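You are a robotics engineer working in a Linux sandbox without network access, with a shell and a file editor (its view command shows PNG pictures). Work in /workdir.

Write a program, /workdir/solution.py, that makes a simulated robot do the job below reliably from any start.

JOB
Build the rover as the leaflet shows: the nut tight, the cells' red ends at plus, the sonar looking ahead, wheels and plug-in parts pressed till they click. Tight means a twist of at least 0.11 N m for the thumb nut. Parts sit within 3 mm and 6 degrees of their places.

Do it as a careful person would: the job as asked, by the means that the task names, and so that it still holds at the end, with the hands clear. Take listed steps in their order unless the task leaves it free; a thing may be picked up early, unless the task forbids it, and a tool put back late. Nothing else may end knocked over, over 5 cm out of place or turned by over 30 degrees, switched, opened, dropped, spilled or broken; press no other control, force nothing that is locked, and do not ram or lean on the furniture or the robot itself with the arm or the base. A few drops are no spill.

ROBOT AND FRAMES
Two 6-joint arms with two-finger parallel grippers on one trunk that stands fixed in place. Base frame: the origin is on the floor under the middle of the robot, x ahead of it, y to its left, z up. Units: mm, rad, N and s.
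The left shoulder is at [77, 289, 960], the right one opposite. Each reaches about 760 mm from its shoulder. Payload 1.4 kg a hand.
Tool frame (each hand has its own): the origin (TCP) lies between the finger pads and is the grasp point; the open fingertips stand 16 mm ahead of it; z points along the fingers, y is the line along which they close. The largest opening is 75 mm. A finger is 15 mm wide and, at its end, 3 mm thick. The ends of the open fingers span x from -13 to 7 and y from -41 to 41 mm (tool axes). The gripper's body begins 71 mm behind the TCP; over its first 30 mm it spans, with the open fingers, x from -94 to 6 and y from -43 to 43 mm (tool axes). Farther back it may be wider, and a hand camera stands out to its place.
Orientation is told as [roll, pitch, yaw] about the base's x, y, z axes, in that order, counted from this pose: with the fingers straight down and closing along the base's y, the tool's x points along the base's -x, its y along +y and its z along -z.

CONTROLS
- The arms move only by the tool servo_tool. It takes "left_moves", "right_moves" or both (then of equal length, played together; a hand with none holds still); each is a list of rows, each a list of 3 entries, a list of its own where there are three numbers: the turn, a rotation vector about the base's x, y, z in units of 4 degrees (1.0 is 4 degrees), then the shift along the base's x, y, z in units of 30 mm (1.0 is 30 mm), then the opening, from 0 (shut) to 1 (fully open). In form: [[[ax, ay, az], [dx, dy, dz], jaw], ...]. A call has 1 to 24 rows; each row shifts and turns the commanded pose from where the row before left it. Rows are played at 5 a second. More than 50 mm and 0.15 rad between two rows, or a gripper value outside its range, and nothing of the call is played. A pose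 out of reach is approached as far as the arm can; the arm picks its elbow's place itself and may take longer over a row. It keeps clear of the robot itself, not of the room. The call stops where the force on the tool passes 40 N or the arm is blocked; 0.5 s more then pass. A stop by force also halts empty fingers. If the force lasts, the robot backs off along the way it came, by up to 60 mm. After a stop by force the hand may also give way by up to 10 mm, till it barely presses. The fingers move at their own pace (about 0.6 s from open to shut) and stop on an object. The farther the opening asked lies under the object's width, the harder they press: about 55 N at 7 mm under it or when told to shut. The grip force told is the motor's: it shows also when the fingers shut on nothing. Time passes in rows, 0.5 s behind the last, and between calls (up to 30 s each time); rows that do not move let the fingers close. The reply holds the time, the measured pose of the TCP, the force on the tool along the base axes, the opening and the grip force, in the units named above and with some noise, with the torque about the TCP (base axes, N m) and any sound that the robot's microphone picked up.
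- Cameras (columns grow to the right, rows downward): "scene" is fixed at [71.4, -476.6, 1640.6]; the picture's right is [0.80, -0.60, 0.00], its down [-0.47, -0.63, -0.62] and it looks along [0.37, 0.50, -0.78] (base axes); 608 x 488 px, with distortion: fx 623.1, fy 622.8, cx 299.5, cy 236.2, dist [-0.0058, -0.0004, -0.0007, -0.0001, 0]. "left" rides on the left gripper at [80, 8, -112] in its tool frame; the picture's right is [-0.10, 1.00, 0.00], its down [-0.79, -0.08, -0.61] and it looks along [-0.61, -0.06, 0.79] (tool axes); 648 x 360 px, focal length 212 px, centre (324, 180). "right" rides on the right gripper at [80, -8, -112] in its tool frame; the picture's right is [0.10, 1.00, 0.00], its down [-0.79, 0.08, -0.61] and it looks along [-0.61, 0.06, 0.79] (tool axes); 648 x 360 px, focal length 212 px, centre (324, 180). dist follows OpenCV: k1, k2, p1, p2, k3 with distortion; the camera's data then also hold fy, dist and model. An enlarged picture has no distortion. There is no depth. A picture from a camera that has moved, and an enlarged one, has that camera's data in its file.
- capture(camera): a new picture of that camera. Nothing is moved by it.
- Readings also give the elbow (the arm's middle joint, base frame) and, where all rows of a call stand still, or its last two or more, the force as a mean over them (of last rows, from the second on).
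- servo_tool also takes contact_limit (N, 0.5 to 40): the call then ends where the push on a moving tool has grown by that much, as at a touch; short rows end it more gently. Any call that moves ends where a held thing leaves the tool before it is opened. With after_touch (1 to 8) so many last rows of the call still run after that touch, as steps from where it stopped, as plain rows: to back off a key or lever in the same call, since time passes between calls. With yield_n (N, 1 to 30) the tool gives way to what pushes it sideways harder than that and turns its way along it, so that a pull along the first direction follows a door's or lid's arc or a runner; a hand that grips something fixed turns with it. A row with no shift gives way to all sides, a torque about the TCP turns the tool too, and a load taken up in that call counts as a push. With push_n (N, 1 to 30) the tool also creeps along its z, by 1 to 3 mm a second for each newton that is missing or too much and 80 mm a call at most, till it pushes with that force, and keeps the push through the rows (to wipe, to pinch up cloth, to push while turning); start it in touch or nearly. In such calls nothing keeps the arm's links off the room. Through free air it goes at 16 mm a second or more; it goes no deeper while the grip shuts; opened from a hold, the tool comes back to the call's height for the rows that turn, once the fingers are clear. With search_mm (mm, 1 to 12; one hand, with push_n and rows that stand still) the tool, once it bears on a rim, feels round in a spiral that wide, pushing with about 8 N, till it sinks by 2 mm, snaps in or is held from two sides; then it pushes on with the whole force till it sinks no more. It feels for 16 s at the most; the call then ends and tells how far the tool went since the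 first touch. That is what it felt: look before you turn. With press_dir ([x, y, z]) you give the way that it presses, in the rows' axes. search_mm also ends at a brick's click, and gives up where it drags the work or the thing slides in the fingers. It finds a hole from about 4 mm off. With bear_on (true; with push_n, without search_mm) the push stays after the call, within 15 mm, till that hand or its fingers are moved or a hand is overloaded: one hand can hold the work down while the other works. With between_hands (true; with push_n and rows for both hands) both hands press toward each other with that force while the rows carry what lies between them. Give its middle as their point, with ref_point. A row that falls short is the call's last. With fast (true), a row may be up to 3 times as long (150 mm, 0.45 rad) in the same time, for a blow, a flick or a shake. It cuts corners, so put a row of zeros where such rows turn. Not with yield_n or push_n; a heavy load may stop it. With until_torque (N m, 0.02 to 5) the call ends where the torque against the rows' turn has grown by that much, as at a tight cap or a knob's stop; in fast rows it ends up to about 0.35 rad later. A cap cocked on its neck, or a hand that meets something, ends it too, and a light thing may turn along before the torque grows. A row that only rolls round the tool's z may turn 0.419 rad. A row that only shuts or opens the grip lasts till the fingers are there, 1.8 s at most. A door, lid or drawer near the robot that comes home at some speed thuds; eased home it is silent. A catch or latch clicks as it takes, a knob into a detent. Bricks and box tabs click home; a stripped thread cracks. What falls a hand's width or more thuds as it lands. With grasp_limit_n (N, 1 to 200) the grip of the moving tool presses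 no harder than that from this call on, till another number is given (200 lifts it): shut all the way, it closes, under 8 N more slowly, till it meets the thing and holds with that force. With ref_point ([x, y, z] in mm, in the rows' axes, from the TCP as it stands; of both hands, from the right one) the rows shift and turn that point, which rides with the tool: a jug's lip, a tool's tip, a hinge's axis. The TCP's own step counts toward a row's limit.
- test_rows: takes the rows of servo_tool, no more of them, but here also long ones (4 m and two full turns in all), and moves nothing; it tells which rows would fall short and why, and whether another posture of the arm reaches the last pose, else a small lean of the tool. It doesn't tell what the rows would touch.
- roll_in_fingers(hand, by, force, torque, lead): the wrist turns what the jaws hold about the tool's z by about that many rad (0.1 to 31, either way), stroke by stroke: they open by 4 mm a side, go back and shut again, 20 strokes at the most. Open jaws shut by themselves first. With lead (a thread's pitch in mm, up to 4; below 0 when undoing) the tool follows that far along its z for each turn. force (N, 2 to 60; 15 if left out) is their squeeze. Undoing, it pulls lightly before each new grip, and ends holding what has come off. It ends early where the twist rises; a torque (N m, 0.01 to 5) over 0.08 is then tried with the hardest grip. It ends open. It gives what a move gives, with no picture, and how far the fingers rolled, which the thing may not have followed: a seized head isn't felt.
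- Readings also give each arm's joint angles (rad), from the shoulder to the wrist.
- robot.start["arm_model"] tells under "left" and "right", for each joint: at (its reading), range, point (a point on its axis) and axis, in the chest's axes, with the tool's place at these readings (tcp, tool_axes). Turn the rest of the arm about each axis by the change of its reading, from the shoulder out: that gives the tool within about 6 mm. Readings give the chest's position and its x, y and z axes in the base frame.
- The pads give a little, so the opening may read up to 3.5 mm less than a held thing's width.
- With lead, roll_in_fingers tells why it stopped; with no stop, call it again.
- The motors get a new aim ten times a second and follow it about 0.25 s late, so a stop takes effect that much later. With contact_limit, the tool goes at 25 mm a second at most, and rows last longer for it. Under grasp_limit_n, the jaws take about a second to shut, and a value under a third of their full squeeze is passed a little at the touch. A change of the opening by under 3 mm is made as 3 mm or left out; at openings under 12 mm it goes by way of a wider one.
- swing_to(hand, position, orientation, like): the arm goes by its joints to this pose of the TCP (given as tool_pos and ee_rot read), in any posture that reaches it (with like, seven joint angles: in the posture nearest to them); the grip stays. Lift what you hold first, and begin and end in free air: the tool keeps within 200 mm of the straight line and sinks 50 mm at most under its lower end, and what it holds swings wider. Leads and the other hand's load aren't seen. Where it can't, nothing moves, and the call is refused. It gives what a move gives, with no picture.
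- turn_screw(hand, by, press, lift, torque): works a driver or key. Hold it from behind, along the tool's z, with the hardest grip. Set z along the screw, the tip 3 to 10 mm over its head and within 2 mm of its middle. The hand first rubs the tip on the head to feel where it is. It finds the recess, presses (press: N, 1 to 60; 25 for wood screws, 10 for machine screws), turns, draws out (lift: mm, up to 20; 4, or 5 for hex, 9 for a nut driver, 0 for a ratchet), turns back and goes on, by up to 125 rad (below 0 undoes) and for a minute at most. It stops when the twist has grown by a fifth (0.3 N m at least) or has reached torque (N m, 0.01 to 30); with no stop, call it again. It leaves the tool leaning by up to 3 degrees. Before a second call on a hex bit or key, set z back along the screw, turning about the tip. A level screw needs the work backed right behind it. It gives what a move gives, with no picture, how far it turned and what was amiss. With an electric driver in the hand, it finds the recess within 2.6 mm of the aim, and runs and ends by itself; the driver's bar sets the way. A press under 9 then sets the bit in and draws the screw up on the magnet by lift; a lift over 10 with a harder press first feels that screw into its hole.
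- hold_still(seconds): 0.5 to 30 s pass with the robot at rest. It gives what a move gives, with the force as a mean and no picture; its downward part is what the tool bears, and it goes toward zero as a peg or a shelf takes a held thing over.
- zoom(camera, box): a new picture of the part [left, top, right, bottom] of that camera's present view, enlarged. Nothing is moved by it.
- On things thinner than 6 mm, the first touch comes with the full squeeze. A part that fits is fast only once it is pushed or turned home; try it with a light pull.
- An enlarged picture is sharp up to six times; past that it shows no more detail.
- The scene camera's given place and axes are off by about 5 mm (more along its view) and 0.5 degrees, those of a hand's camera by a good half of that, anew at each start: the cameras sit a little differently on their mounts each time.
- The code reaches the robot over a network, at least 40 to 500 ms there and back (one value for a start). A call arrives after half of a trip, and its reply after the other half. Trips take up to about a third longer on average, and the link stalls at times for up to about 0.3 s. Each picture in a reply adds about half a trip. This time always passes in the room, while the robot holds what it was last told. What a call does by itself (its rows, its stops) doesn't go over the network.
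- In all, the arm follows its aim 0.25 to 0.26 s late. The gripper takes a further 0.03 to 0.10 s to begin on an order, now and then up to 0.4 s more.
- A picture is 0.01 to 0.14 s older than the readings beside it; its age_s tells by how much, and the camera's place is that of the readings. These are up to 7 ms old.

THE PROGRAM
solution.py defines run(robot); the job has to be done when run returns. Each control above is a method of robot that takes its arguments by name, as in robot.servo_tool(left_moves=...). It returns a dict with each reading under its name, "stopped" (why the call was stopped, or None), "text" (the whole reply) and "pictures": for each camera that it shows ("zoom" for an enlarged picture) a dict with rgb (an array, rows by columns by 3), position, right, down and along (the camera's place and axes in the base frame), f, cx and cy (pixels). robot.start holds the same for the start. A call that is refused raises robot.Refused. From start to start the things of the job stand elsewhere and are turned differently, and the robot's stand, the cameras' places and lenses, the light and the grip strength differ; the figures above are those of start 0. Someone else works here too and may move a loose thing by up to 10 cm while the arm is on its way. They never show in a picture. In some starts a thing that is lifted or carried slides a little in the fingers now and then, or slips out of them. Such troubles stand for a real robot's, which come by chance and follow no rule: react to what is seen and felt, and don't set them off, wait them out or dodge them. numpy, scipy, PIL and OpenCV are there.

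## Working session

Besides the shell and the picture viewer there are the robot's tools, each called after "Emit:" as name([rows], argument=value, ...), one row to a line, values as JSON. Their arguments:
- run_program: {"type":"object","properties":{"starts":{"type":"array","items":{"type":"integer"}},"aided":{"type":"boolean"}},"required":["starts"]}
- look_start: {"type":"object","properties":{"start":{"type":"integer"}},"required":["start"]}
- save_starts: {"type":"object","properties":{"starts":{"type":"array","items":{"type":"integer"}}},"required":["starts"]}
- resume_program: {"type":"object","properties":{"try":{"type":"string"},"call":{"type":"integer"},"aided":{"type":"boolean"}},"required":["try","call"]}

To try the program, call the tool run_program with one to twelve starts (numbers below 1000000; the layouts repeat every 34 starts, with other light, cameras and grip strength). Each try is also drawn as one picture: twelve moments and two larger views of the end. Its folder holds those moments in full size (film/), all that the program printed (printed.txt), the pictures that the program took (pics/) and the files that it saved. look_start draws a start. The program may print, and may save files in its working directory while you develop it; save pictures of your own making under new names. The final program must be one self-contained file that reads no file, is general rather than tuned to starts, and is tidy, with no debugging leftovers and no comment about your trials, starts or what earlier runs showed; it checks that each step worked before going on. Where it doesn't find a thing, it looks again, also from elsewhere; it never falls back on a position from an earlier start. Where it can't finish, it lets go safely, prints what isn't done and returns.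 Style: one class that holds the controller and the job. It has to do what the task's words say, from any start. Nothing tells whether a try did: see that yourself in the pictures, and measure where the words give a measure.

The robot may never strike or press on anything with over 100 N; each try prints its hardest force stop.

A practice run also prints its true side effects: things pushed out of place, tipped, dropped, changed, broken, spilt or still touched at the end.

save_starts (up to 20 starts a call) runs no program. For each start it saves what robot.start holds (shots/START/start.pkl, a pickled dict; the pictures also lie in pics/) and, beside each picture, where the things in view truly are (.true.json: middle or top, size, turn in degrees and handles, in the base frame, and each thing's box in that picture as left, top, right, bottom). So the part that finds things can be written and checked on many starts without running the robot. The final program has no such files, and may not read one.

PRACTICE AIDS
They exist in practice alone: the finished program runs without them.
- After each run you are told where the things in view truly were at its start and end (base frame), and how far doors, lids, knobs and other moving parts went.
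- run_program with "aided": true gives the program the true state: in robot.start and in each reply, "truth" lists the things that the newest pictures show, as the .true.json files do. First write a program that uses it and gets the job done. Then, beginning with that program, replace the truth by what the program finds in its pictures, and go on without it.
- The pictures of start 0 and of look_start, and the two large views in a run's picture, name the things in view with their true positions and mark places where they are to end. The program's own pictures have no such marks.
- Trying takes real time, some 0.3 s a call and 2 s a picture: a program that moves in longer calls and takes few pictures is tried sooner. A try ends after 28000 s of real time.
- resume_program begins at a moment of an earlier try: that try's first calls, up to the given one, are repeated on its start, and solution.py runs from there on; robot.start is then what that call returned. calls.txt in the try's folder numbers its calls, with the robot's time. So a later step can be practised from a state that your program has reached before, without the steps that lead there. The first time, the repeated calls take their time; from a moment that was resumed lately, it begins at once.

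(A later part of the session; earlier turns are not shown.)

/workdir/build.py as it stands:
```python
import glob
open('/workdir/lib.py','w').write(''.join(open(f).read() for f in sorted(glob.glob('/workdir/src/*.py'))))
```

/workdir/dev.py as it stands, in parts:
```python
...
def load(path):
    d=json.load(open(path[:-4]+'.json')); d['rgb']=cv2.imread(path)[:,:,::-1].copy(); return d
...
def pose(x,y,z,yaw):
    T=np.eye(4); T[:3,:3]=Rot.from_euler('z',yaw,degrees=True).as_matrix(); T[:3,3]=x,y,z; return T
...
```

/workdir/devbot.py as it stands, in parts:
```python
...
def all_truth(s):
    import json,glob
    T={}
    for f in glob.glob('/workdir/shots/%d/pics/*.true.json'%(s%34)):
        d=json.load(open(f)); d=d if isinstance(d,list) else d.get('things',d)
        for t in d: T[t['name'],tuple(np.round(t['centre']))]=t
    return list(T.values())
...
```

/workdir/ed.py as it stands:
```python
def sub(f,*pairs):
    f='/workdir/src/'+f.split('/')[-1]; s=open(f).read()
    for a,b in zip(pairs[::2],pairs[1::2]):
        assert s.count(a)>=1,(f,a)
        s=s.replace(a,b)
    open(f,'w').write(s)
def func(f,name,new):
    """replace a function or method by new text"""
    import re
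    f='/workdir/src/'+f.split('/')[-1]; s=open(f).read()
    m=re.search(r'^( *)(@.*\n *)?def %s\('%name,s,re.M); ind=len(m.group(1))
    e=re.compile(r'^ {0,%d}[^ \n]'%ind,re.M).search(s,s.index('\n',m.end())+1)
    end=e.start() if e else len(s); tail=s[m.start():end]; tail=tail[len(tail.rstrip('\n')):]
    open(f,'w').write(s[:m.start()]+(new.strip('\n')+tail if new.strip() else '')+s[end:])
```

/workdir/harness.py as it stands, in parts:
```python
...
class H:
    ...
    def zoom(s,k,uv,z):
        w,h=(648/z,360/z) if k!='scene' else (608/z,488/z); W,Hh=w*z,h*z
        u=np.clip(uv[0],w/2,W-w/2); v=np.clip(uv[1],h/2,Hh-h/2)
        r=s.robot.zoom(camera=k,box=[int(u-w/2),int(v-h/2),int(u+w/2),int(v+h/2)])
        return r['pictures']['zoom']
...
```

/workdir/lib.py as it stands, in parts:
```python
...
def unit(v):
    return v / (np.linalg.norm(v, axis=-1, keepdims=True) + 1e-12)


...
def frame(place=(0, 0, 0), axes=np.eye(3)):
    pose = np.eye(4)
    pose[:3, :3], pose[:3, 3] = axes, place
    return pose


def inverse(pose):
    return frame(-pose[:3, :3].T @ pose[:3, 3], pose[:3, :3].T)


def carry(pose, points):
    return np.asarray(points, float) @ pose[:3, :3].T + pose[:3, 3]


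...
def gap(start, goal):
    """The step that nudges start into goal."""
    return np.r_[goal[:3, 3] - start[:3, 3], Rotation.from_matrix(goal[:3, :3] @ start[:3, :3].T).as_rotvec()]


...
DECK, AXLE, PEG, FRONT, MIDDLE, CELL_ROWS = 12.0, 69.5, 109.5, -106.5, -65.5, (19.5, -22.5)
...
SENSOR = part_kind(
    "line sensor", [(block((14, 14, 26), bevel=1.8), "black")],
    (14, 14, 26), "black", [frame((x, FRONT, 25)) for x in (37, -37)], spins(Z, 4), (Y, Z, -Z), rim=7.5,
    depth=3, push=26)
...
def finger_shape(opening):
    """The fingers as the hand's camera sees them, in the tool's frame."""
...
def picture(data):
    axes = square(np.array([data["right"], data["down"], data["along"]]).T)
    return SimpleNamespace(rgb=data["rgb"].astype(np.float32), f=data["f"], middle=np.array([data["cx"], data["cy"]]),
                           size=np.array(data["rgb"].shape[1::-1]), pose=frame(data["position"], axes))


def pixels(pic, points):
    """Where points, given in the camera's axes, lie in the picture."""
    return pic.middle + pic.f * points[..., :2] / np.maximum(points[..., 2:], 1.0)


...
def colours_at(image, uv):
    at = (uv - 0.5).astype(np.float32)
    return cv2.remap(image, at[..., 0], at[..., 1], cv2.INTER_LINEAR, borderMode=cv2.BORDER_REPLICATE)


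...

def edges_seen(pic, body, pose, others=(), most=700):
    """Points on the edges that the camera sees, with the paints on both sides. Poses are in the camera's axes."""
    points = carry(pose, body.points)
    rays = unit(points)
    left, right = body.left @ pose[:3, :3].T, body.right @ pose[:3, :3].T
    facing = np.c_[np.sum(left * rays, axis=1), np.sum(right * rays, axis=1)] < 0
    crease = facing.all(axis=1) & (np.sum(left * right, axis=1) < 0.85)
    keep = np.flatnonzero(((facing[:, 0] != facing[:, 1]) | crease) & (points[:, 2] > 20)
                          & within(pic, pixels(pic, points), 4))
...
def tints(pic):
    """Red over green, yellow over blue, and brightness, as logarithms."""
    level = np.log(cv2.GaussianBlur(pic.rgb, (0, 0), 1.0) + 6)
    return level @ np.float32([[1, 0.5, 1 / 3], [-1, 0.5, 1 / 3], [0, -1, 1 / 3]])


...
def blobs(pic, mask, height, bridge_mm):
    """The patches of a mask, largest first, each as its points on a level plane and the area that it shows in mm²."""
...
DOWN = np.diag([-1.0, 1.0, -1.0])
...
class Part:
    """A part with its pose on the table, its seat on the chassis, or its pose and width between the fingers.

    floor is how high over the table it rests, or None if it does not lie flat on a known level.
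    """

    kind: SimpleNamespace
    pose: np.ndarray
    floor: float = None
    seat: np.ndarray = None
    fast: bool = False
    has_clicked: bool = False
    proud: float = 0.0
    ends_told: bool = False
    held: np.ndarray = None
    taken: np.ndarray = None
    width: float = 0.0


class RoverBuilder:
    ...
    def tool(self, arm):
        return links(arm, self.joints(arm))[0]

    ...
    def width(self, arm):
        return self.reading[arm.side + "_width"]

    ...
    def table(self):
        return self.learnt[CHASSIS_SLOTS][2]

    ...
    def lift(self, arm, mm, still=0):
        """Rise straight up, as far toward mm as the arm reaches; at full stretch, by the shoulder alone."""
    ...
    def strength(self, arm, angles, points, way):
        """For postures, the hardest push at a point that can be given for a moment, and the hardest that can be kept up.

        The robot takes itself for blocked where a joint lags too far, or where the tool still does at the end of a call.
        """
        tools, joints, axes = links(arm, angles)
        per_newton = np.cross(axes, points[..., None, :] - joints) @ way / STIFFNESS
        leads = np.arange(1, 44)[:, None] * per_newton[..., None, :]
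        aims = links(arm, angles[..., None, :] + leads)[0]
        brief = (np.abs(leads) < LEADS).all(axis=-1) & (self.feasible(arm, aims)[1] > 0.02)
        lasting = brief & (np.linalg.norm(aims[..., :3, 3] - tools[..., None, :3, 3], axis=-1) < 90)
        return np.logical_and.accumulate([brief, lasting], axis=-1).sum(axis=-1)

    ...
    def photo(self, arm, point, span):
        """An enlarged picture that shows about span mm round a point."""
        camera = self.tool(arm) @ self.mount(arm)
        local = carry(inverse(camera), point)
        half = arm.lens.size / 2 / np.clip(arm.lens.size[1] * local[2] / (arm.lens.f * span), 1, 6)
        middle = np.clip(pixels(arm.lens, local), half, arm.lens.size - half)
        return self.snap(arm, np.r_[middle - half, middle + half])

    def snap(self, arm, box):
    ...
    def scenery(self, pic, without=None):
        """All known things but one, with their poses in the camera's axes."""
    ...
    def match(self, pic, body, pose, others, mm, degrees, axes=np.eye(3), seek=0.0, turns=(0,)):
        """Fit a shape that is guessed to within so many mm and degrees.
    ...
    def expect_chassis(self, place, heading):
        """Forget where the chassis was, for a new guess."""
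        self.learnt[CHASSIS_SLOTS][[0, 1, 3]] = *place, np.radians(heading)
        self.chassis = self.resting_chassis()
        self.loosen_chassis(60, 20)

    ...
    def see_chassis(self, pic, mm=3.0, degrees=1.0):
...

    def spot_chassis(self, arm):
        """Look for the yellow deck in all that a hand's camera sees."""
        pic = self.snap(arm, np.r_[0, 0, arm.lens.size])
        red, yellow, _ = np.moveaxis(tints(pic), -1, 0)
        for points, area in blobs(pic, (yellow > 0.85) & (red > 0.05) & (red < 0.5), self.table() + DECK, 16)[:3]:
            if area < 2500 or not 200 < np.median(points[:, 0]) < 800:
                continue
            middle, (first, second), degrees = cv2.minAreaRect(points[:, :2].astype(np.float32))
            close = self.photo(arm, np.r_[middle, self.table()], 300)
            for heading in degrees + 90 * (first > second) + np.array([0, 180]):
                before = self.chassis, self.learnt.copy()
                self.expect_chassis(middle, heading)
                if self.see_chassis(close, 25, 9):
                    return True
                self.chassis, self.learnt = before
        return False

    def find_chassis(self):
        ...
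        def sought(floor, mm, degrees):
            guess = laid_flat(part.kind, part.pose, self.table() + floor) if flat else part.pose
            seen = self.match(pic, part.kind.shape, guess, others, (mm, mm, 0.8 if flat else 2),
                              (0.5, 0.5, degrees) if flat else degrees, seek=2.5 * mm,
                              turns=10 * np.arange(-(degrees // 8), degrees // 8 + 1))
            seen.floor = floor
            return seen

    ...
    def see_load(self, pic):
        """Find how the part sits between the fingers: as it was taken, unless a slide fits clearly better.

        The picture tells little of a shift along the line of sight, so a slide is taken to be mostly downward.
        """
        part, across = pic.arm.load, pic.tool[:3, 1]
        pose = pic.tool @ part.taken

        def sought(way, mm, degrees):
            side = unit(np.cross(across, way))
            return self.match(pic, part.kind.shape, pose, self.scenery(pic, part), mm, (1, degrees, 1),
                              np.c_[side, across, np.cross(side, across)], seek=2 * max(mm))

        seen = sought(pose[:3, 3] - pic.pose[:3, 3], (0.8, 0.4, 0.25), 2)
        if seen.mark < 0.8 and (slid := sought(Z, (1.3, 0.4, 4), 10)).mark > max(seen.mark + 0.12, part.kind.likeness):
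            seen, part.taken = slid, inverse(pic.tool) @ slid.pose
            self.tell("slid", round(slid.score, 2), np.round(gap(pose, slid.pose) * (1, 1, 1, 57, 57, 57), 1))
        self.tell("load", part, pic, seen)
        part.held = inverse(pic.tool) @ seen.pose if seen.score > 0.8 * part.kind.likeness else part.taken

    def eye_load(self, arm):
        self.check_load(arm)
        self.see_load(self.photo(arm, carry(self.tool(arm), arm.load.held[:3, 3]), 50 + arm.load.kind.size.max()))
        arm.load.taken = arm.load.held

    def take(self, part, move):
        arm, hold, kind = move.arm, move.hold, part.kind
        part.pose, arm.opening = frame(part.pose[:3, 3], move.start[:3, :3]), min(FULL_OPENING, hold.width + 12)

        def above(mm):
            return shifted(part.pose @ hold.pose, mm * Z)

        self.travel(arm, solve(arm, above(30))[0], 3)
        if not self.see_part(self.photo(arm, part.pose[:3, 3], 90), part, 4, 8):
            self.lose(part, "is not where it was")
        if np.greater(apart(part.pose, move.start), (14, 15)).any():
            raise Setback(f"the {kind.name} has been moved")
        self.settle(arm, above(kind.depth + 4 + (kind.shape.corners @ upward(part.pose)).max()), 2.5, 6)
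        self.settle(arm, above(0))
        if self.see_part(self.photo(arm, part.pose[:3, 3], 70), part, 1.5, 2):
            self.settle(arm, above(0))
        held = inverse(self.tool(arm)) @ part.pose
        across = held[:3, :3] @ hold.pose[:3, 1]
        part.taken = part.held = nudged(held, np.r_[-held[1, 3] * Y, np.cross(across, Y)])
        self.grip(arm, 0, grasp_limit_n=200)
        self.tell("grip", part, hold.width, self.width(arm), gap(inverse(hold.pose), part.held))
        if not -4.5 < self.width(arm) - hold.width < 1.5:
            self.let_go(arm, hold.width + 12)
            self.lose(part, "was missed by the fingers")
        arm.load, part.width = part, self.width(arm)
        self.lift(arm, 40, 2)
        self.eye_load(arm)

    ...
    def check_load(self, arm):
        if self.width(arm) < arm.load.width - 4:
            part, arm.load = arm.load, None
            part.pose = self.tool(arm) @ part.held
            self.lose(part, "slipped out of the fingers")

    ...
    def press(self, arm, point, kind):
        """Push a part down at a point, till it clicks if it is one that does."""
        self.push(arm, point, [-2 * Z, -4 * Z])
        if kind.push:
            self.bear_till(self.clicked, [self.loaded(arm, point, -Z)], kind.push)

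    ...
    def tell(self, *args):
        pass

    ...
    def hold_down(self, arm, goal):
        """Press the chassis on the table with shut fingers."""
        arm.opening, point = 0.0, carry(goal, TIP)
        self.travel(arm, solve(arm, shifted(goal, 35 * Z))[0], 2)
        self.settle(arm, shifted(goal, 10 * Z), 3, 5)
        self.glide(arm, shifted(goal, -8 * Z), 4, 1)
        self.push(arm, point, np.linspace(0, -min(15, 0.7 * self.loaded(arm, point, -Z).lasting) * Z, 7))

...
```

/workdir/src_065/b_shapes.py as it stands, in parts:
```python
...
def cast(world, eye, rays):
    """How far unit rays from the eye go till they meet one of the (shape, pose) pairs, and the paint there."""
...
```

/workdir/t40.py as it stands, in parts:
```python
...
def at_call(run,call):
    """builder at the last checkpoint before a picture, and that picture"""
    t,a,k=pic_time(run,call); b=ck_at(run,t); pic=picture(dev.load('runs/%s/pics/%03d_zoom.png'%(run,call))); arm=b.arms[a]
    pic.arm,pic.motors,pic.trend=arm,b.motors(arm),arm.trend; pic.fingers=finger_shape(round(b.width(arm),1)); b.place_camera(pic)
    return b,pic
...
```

View /workdir/tmp/m.png

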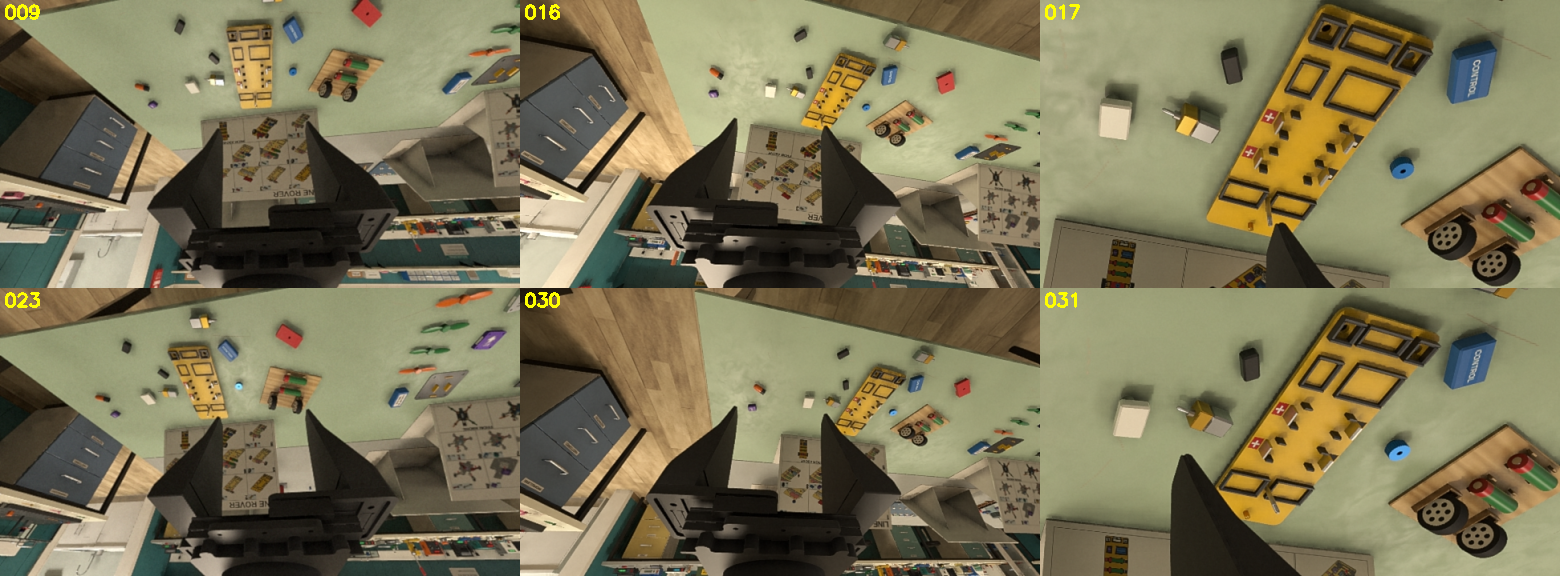

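```bash
cd /workdir; cat t40.py; cat > t51.py <<'E'
from t40 import *
from PIL import Image
import json,glob
np.set_printoptions(precision=2,suppress=True,linewidth=200)
for run in sorted(glob.glob('runs/069_*'))+sorted(glob.glob('runs/065_*')):
    out=[]
    for f in sorted(glob.glob(run+'/pics/*zoom.png'))[:1]:
        rgb=np.array(Image.open(f).convert('RGB')); t=tints(SimpleNamespace(rgb=rgb.astype(np.float32)))
        m=(t[...,1]>0.6)&(t[...,0]<0.6)&(t[...,0]>-0.1)&(t[...,2]>4.2); m[200:]=False
        n,l,st,_=cv2.connectedComponentsWithStats(m.astype(np.uint8)); k=1+st[1:,4].argmax()
        out.append((np.percentile(t[l==k][:,0],(10,50,90)),np.percentile(t[l==k][:,1],(10,50,90)),st[k,4]))
    print(run[5:],*out[0])
E
OMP_NUM_THREADS=1 python3 t51.py
```

```text
from devbot import *
import json,dev,t31
trace=functools.lru_cache(None)(t31.trace)
@functools.lru_cache(None)
def _cams(run):
    b=load_ck('runs/%s/ck_0_*.pkl'%run); T=trace(run)
    return np.array([(links(a.as_read,np.array([r[2][a.side][5] for r in T],float))[0]@a.mount)[:,:3,3] for a in b.arms]),[float(l.split()[1]) for l in open('runs/%s/calls.txt'%run)]
def pic_time(run,call):
    """clock, arm index and trace index of a saved zoom"""
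    d=json.load(open('runs/%s/pics/%03d_zoom.json'%(run,call))); cams,calls=_cams(run); ts=np.array([r[0] for r in trace(run)])
    e=np.linalg.norm(cams-d['position'],axis=2)+0.003*np.abs(ts-calls[min(call,len(calls))-1]); a,k=np.unravel_index(e.argmin(),e.shape); return ts[k],a,k
def zooms(run): return sorted(int(os.path.basename(f).split('_')[0]) for f in glob.glob('runs/%s/pics/*_zoom.png'%run))
def ck_at(run,t):
    cks=sorted(glob.glob('runs/%s/ck_*.pkl'%run),key=lambda f:float(f.split('_')[-1][:-4])); b=load_ck([f for f in cks if float(f.split('_')[-1][:-4])<=t+.01][-1]); patch(b)
    T=min(trace(run),key=lambda r:abs(r[0]-t)); b.reading={'clock':t}; b.tell=lambda *a:None
    for a in b.arms:
        q=T[2][a.side][5]; full=np.zeros(7); full[JOINTS]=(q-a.zero)/a.signs; b.reading[a.side+'_joint angles']=full; b.reading[a.side+'_width']=T[2][a.side][4]
    b.chassis=T[1].astype(float); b.__class__=RoverBuilder; return b
def at_call(run,call):
    """builder at the last checkpoint before a picture, and that picture"""
    t,a,k=pic_time(run,call); b=ck_at(run,t); pic=picture(dev.load('runs/%s/pics/%03d_zoom.png'%(run,call))); arm=b.arms[a]
    pic.arm,pic.motors,pic.trend=arm,b.motors(arm),arm.trend; pic.fingers=finger_shape(round(b.width(arm),1)); b.place_camera(pic)
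    return b,pic
def load_match(f):
    d,name,pose,others,a,k,score=pickle.load(open(f,'rb')); d['rgb']=cv2.imdecode(d['rgb'],1).astype(np.float32); pic=SimpleNamespace(**d)
    sh=lambda n:getattr(FIXED[n],'shape',FIXED[n]) if isinstance(n,str) else finger_shape(round(n,1))
    return pic,sh(name),pose,[(sh(n),p) for n,p in others],a,k,score,name
069_start10 [0.19 0.22 0.24] [0.68 0.88 1.06] 4489
069_start12 [0.19 0.21 0.23] [0.62 0.68 0.77] 2081
069_start13 [0.21 0.23 0.25] [0.65 0.78 0.95] 5034
069_start15 [0.21 0.23 0.25] [0.66 0.82 0.98] 5264
069_start17 [0.22 0.24 0.26] [0.67 0.86 1.04] 5328
069_start26 [0.18 0.2  0.22] [0.64 0.85 1.25] 4412
069_start31 [0.16 0.19 0.22] [0.63 0.78 1.14] 2974
069_start4 [0.21 0.24 0.26] [0.65 0.75 0.91] 5368
069_start6 [0.19 0.21 0.23] [0.65 0.76 0.96] 5413
069_start7 [0.22 0.25 0.27] [0.67 0.86 1.07] 4996
069_start8 [0.2  0.24 0.26] [0.82 1.51 1.88] 4948
069_start9 [0.19 0.24 0.26] [0.71 1.   1.26] 5374
065_start1 [0.15 0.21 0.23] [0.61 0.67 0.73] 943
065_start10 [0.19 0.22 0.24] [0.68 0.88 1.07] 4410
065_start11 [0.27 0.32 0.33] [0.97 1.72 2.05] 4297
065_start12 [0.19 0.21 0.23] [0.62 0.67 0.77] 2097
065_start25 [0.17 0.19 0.21] [0.64 0.76 0.89] 4417
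065_start29 [0.22 0.26 0.27] [0.73 1.09 1.36] 6887
065_start3 [0.22 0.26 0.28] [0.75 1.11 1.38] 4555
065_start4 [0.21 0.24 0.26] [0.65 0.75 0.91] 5437
065_start6 [0.19 0.21 0.24] [0.65 0.77 0.97] 5453
065_start7 [0.22 0.25 0.27] [0.67 0.86 1.07] 5013
065_start8 [0.19 0.24 0.26] [0.81 1.51 1.89] 4999
065_start9 [0.19 0.24 0.26] [0.71 1.   1.25] 5286
```

```bash
cd /workdir; cat > t51.py <<'E'
from t40 import *
import glob
np.set_printoptions(precision=0,suppress=True,linewidth=200)
for run in sorted(glob.glob('runs/069_*'))+sorted(glob.glob('runs/065_*'))+sorted(glob.glob('runs/062_*')):
    s=int(run.split('start')[1]); ch=[t for t in all_truth(s) if t['name']=='rover chassis'][0]
    for f in sorted(glob.glob(run+'/pics/*zoom.png'),key=lambda f:int(f.split('/')[-1].split('_')[0]))[:1 if s!=12 else 8]:
        pic=picture(dev.load(f))
        if pic.f>260*pic.size[0]/648: continue
        red,yellow,_=np.moveaxis(tints(pic),-1,0)
        boxes=[(cv2.minAreaRect(points[:,:2].astype(np.float32)),least) for least in (0.4,0.5,0.6,0.75,1.0)
             for points,area in blobs(pic,(yellow>least)&(red>0.05)&(red<0.5),752,16)[:5] if area>2500 and 200<np.median(points[:,0])<800]
        boxes.sort(key=lambda b:np.abs(np.log(np.sort(b[0][1])/(100,245))).sum())
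        print(run[5:],*['%.2f %s %s %.0f|'%(l,np.array(m)-ch['centre'][:2],np.sort(sz),(d+90*(sz[0]>sz[1])-ch['yaw']+90)%180-90) for (m,sz,d),l in boxes[:3]])
E
OMP_NUM_THREADS=1 python3 t51.py
```

```text
069_start10 0.60 [16. 19.] [100. 190.] -2| 0.50 [17. 19.] [102. 192.] -2| 0.40 [17. 18.] [104. 193.] -2|
069_start12 0.40 [-8. 26.] [101. 246.] 3| 0.50 [-10.  27.] [ 97. 241.] 2| 0.60 [-10.  27.] [ 93. 239.] 2|
069_start12 1.00 [58. 18.] [103. 274.] -2| 0.75 [60. 18.] [110. 280.] -2| 0.60 [61. 18.] [114. 285.] -2|
069_start12 0.50 [-9. 20.] [101. 242.] 4| 0.40 [-9. 21.] [104. 245.] 4| 0.60 [-10.  20.] [ 95. 238.] 4|
069_start12 0.75 [ 56. -13.] [102. 269.] -1| 1.00 [ 70. -17.] [ 89. 233.] -1| 0.60 [ 58. -13.] [106. 274.] -1|
069_start12 0.50 [18. 16.] [100. 182.] 3| 0.60 [17. 16.] [ 95. 180.] 4|
069_start12 1.00 [76. 27.] [110. 285.] -1| 0.75 [78. 28.] [118. 291.] -1| 0.60 [79. 29.] [122. 295.] -2|
069_start13 0.50 [16. 26.] [101. 191.] -1| 0.60 [15. 25.] [ 99. 187.] -2| 0.75 [12. 23.] [ 95. 180.] -3|
069_start15 0.60 [17.  9.] [102. 195.] -3| 0.75 [16.  9.] [ 98. 191.] -3| 0.60 [ 47. 286.] [121. 126.] 70|
069_start17 0.50 [  56. -522.] [104. 249.] -53| 0.75 [22.  6.] [100. 193.] 1| 0.60 [23.  7.] [104. 196.] 2|
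069_start26 0.60 [ 6. -2.] [104. 240.] 1| 0.50 [ 7. -2.] [107. 244.] 1| 0.40 [ 8. -1.] [108. 246.] 1|
069_start31 0.50 [  6. -22.] [108. 255.] 3| 0.40 [  6. -21.] [109. 259.] 3| 0.60 [  6. -60.] [106. 176.] 3|
069_start4 0.75 [11. -1.] [ 99. 250.] 4| 0.60 [12. -1.] [103. 254.] 4| 0.60 [  58. -620.] [105. 252.] 88|
069_start6 0.60 [16.  4.] [101. 231.] -1| 0.50 [17.  5.] [105. 234.] -1| 0.75 [-18.   2.] [ 97. 160.] -4|
069_start7 0.60 [-1.  7.] [101. 250.] -1| 0.75 [-2.  8.] [ 98. 248.] -1| 0.50 [-0.  7.] [104. 252.] -1|
069_start8 1.00 [ -3. -14.] [103. 248.] 3| 0.75 [ -2. -14.] [106. 251.] 3| 0.60 [ -1. -15.] [108. 253.] 3|
069_start9 0.50 [-1. 35.] [101. 192.] -1| 0.60 [-2. 35.] [100. 189.] -2| 0.75 [-2. 34.] [ 97. 186.] -2|
065_start1 0.60 [ 26. -31.] [103. 268.] 0| 0.50 [100. -32.] [107. 417.] 0| 0.40 [ 2228. -2630.] [1147. 6262.] -39|
065_start10 0.60 [17. 19.] [100. 190.] -2| 0.50 [17. 18.] [102. 192.] -2| 0.75 [17. 19.] [ 97. 186.] -3|
065_start11 1.00 [ 22. -22.] [102. 244.] 1| 0.75 [ 23. -22.] [105. 247.] 1| 0.60 [ 24. -22.] [107. 249.] 1|
065_start12 0.40 [-8. 26.] [101. 246.] 3| 0.50 [-10.  26.] [ 97. 241.] 2| 0.60 [-10.  27.] [ 93. 239.] 3|
065_start12 1.00 [58. 18.] [104. 274.] -3| 0.75 [60. 17.] [110. 280.] -2| 0.60 [61. 17.] [113. 285.] -2|
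065_start12 0.50 [-10.  21.] [100. 240.] 4| 0.40 [-9. 21.] [104. 244.] 4| 0.60 [-9. 19.] [ 96. 239.] 3|
065_start12 0.75 [ 56. -13.] [103. 269.] -1| 1.00 [ 55. -15.] [ 90. 263.] -1| 0.60 [ 57. -13.] [107. 274.] -1|
065_start12 0.60 [17. 15.] [ 95. 177.] 3|
065_start12 1.00 [76. 27.] [110. 286.] -1| 0.75 [78. 29.] [119. 290.] -2| 0.60 [79. 29.] [122. 295.] -2|
065_start25 0.60 [  6. -15.] [100. 257.] -1| 0.75 [  4. -16.] [ 97. 253.] -2| 0.50 [  6. -15.] [103. 260.] -1|
065_start29 1.00 [ 24. -54.] [108. 218.] -1| 0.60 [ 27. -54.] [116. 225.] -2| 0.75 [ 26. -53.] [115. 222.] -2|
065_start3 0.75 [-4. 21.] [103. 242.] 1| 0.60 [-2. 20.] [105. 246.] 1| 0.50 [-2. 20.] [106. 247.] 1|
065_start4 0.75 [10. -2.] [ 99. 250.] 4| 0.60 [  59. -620.] [ 99. 252.] 88| 0.60 [11. -2.] [103. 254.] 4|
065_start6 0.60 [17.  4.] [102. 229.] -2| 0.50 [18.  5.] [104. 233.] -1| 0.75 [-13.   1.] [ 98. 166.] -5|
065_start7 0.60 [-0.  7.] [101. 249.] -1| 0.75 [-1.  8.] [ 98. 247.] -1| 0.50 [1. 7.] [104. 251.] -1|
065_start8 1.00 [ -2. -14.] [102. 248.] 3| 0.75 [ -2. -14.] [106. 251.] 2| 0.60 [ -1. -14.] [108. 253.] 3|
065_start9 0.50 [ 0. 36.] [100. 192.] -1| 0.60 [-1. 35.] [ 99. 189.] -1| 0.75 [-2. 35.] [ 96. 185.] -2|
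062_start14 0.60 [30.  3.] [103. 131.] 0| 0.75 [30.  4.] [102. 128.] 1| 0.50 [30.  3.] [105. 132.] -0|
062_start2 0.60 [  8. -15.] [101. 258.] -2| 0.75 [ 24. -15.] [ 95. 217.] -2| 0.60 [ -9. 190.] [117. 120.] 86|
062_start22 0.75 [33.  1.] [100. 222.] -5| 0.60 [35.  1.] [104. 225.] -5| 1.00 [-25.   6.] [ 96. 106.] -5|
062_start25 0.60 [  6. -15.] [100. 257.] -1| 0.75 [  4. -16.] [ 97. 254.] -2| 0.50 [  6. -16.] [103. 260.] -1|
062_start29 1.00 [ 25. -54.] [108. 218.] -1| 0.60 [ 28. -54.] [116. 225.] -2| 0.75 [ 26. -53.] [115. 222.] -2|
062_start3 0.60 [-2. 20.] [105. 247.] 1| 0.75 [-7. 21.] [103. 235.] 1| 0.50 [-2. 20.] [107. 247.] 1|
062_start4 0.75 [10. -1.] [ 99. 250.] 5| 0.60 [11. -1.] [103. 254.] 4| 0.60 [  58. -622.] [106. 252.] 88|
062_start5 0.60 [28. -7.] [109. 250.] 1| 0.50 [28. -7.] [112. 253.] 1| 0.75 [ 27. -66.] [106. 129.] 1|
```

```bash
cd /workdir; cp -r src src_069; cat > /tmp/e.py <<'E'
from ed import *
func('g_survey','spot_chassis','''    def spot_chassis(self, arm):
        """Look for the yellow deck in all that a hand's camera sees. Glare pales it, so several shades are tried."""
        pic = self.snap(arm, np.r_[0, 0, arm.lens.size])
        red, yellow, _ = np.moveaxis(tints(pic), -1, 0)
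        boxes = [cv2.minAreaRect(points[:, :2].astype(np.float32)) for shade in (0.5, 0.6, 0.75, 1.0)
                 for points, area in blobs(pic, (yellow > shade) & (red > 0.05) & (red < 0.5), self.table() + DECK, 16)[:5]
                 if area > 2500 and (np.abs(np.median(points[:, :2], axis=0) - (500, 0)) < (300, 450)).all()]
        for middle, (first, second), degrees in sorted(boxes, key=lambda box: np.abs(np.log(np.sort(box[1]) / (100, 245))).sum())[:3]:
            close = self.photo(arm, np.r_[middle, self.table()], 300)
            for heading in degrees + 90 * (first > second) + np.array([0, 180]):
                before = self.chassis, self.learnt.copy()
                self.expect_chassis(middle, heading)
                if self.see_chassis(close, 25, 9):
                    return True
                self.chassis, self.learnt = before
        return False
''')
sub('f_motion','''        lasting = brief & (np.linalg.norm(aims[..., :3, 3] - tools[..., None, :3, 3], axis=-1) < 90)
''','''        lags = np.linalg.norm((aims - tools[..., None, :, :])[..., :3, :], axis=-2) @ (75, 75, 75, 1)
        lasting = brief & (lags < 100)
''','''    width: float = 0.0
''','''    width: float = 0.0
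    skin: tuple = None
''','''    has_clicked: bool = False
''','''    has_clicked: bool = False
    stiff: bool = False
''','''    floor is how high over the table it rests, or None if it does not lie flat on a known level.
''','''    floor is how high over the table it rests, or None if it does not lie flat on a known level. It is stiff if it has
    withstood a press. Its skin is points on it, with the colours that they showed when it was taken.
''')
sub('j_steps','0.7 * self.loaded','0.85 * self.loaded')
sub('i_handle','''        seen = sought(pose[:3, 3] - pic.pose[:3, 3], (0.8, 0.4, 0.25), 2)
        if seen.mark < 0.8 and (slid := sought(Z, (1.3, 0.4, 4), 10)).mark > max(seen.mark + 0.12, part.kind.likeness):
            seen, part.taken = slid, inverse(pic.tool) @ slid.pose
            self.tell("slid", round(slid.score, 2), np.round(gap(pose, slid.pose) * (1, 1, 1, 57, 57, 57), 1))
''','''        seen = sought(pose[:3, 3] - pic.pose[:3, 3], (0.8, 0.4, 0.25), 2)
        if seen.mark < 0.8 and (slid := sought(Z, (1.3, 0.4, 4), 10)).mark > max(seen.mark + 0.12, part.kind.likeness):
            self.tell("slid", round(slid.score, 2), np.round(gap(pose, slid.pose) * (1, 1, 1, 57, 57, 57), 1), part.skin and (round(agreement(pic, pose, *part.skin), 2), round(agreement(pic, slid.pose, *part.skin), 2)))
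            if not part.skin or agreement(pic, pose, *part.skin) < max(0.7, agreement(pic, slid.pose, *part.skin)):
                seen, part.taken = slid, inverse(pic.tool) @ slid.pose
''','''        The picture tells little of a shift along the line of sight, so a slide is taken to be mostly downward.
''','''        The picture tells little of a shift along the line of sight, so a slide is taken to be mostly downward.
        Edges behind the part can feign a slide; its skin then still looks as it did.
''','''        self.check_load(arm)
        self.see_load(self.photo(arm, carry(self.tool(arm), arm.load.held[:3, 3]), 50 + arm.load.kind.size.max()))
        arm.load.taken = arm.load.held
''','''        self.check_load(arm)
        part = arm.load
        pic = self.photo(arm, carry(self.tool(arm), part.held[:3, 3]), 50 + part.kind.size.max())
        self.see_load(pic)
        local = inverse(pic.pose) @ pic.tool @ part.held
        rays = unit(carry(local, self.random.uniform(-0.42, 0.42, (1500, 3)) * part.kind.size))
        depth, hidden = (cast([thing], np.zeros(3), rays)[0] for thing in ((part.kind.shape, local), self.scenery(pic)[0]))
        points = (rays.T * depth).T[depth < hidden]
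        part.taken, part.skin = part.held, (carry(inverse(local), points), colours_at(pic.rgb, pixels(pic, points[None])))
''','''        arm.load, part.width = part, self.width(arm)
        self.lift(arm, 40, 2)''','''        arm.load, part.width, part.skin = part, self.width(arm), None
        self.lift(arm, 40, 2)''')
sub('d_vision','''def edges_seen(''','''def agreement(pic, pose, points, colours):
    """How well the picture shows known colours at points of a thing with this pose, from -1 to 1."""
    shown = colours_at(pic.rgb, pixels(pic, carry(inverse(pic.pose) @ pose, points[None])))
    return np.corrcoef(shown.ravel(), colours.ravel())[0, 1]


def edges_seen(''')
E
PYTHONPATH=. python3 /tmp/e.py && python3 build.py && python3 chk.py; sed -n 55,78p src/b_shapes.py; cat > t52.py <<'E'
from t40 import *
import sys
run=sys.argv[1]; calls=list(map(int,sys.argv[2:]))
part=None
for c in calls:
    b,pic=at_call(run,c); arm=pic.arm; pic.fingers=finger_shape(round(b.width(arm)+1.5,1))
    b.photo=lambda *a:pic; b.check_load=lambda a:None; b.tell=lambda w,*a:print('  ',w,*a) if w=='slid' else None
    b.parts=[p for p in b.parts if p.kind is not SENSOR or p.seat is not None]
    if part is None:
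        part=Part(SENSOR,np.eye(4)); part.held=part.taken=frame((0,0,12.6),DOWN); arm.load=part
        seen=b.match(pic,SENSOR.shape,pic.tool@part.taken,b.scenery(pic,part),1.5,2,seek=5); part.held=part.taken=inverse(pic.tool)@seen.pose
        b.eye_load(arm); print(c,seen.score,len(part.skin[0])); continue
    arm.load=part; print(c,round(agreement(pic,pic.tool@part.taken,*part.skin),2)); b.see_load(pic)
E
OMP_NUM_THREADS=1 python3 t52.py 069_start10 1070 1073 1075 1077 1079 1081 1083 1134 1136; ls runs/069_start26/pics | awk -F_ '$1>1105 && $1<1135' | grep png | tr '\n' ' '
```

```text
        planes=planes, paints=paints, bodies=bodies, corners=corners[ConvexHull(corners).vertices],
        middles=np.array([(b.min(0) + b.max(0)) / 2 for b in bodies]),
        radii=np.array([np.linalg.norm(np.ptp(b, axis=0)) / 2 for b in bodies]),
        points=rows[:, :3], tangents=rows[:, 3:6], left=rows[:, 6:9], right=rows[:, 9:12],
        paint=rows[:, 12].astype(int))


def cast(world, eye, rays):
    """How far unit rays from the eye go till they meet one of the (shape, pose) pairs, and the paint there."""
    depth, paint = np.full(len(rays), np.inf), np.full(len(rays), PAINT["table"])
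    for body, pose in world:
        origin, local = carry(inverse(pose), eye), rays @ pose[:3, :3]
        toward = body.middles - origin
        near = np.sum(toward ** 2, axis=1) - (local @ toward.T) ** 2 < body.radii ** 2
        for k in np.flatnonzero(near.any(axis=0)):
            rows, faces = np.flatnonzero(near[:, k]), body.planes[k]
            slope = local[rows] @ faces[:, :3].T
            reach = -(faces[:, :3] @ origin + faces[:, 3]) / np.where(slope == 0, 1e-12, slope)
            enter = np.where(slope < 0, reach, -np.inf).max(axis=1)
            leave = np.where(slope >= 0, reach, np.inf).min(axis=1)
            hit = (enter < leave) & (enter > 0) & (enter < depth[rows])
            depth[rows[hit]], paint[rows[hit]] = enter[hit], body.paints[k]
    return depth, paint

1108_zoom.png 1111_zoom.png 1114_zoom.png 1117_zoom.png 1119_zoom.png 1121_zoom.png 1123_zoom.png 1125_zoom.png 1128_zoom.png 1133_zoom.png Traceback (most recent call last):
  File "/tmp/e.py", line 2, in <module>
    func('g_survey','spot_chassis','''    def spot_chassis(self, arm):
    ~~~~^^^^^^^^^^^^^^^^^^^^^^^^^^^^^^^^^^^^^^^^^^^^^^^^^^^^^^^^^^^^^^
            """Look for the yellow deck in all that a hand's camera sees. Glare pales it, so several shades are tried."""
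            ^^^^^^^^^^^^^^^^^^^^^^^^^^^^^^^^^^^^^^^^^^^^^^^^^^^^^^^^^^^^^^^^^^^^^^^^^^^^^^^^^^^^^^^^^^^^^^^^^^^^^^^^^^^^^
    ...<13 lines>...
            return False
            ^^^^^^^^^^^^
    ''')
    ^^^^
  File "/workdir/ed.py", line 10, in func
    f='/workdir/src/'+f.split('/')[-1]; s=open(f).read()
                                          ~~~~^^^
FileNotFoundError: [Errno 2] No such file or directory: '/workdir/src/g_survey'
Traceback (most recent call last):
  File "/workdir/t52.py", line 12, in <module>
    b.eye_load(arm); print(c,seen.score,len(part.skin[0])); continue
                                            ^^^^^^^^^
AttributeError: 'Part' object has no attribute 'skin'
```

```bash
cd /workdir; sed -i "s#f='/workdir/src/'+f.split('/')\[-1\]#f='/workdir/src/'+f.split('/')[-1].removesuffix('.py')+'.py'#" ed.py; cat ed.py | head -8; PYTHONPATH=. python3 /tmp/e.py && python3 build.py && python3 chk.py; OMP_NUM_THREADS=1 python3 t52.py 069_start10 1070 1073 1075 1077 1079 1081 1083 1134 1136;  OMP_NUM_THREADS=1 python3 t52.py 069_start26 1114 1117 1119 1121 1123 1125 1128 1133
```

```text
def sub(f,*pairs):
    f='/workdir/src/'+f.split('/')[-1].removesuffix('.py')+'.py'; s=open(f).read()
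    for a,b in zip(pairs[::2],pairs[1::2]):
        assert s.count(a)>=1,(f,a)
        s=s.replace(a,b)
    open(f,'w').write(s)
def func(f,name,new):
    """replace a function or method by new text"""
unused blobs count
unused tell args
never used RoverBuilder
never used __init__
never used build
1070 0.7654100294234931 1500
1073 0.95
1075 0.94
1077 0.94
1079 0.92
1081 0.9
1083 0.88
1134 0.91
1136 0.9
1114 0.8308306662569259 1500
1117 0.91
1119 0.9
1121 0.87
1123 0.87
1125 0.89
1128 0.87
   slid 0.86 [ 0.9 -0.3 -2.5  2.3  7.4  0.2] (np.float64(0.87), np.float64(0.49))
1133 0.8
```

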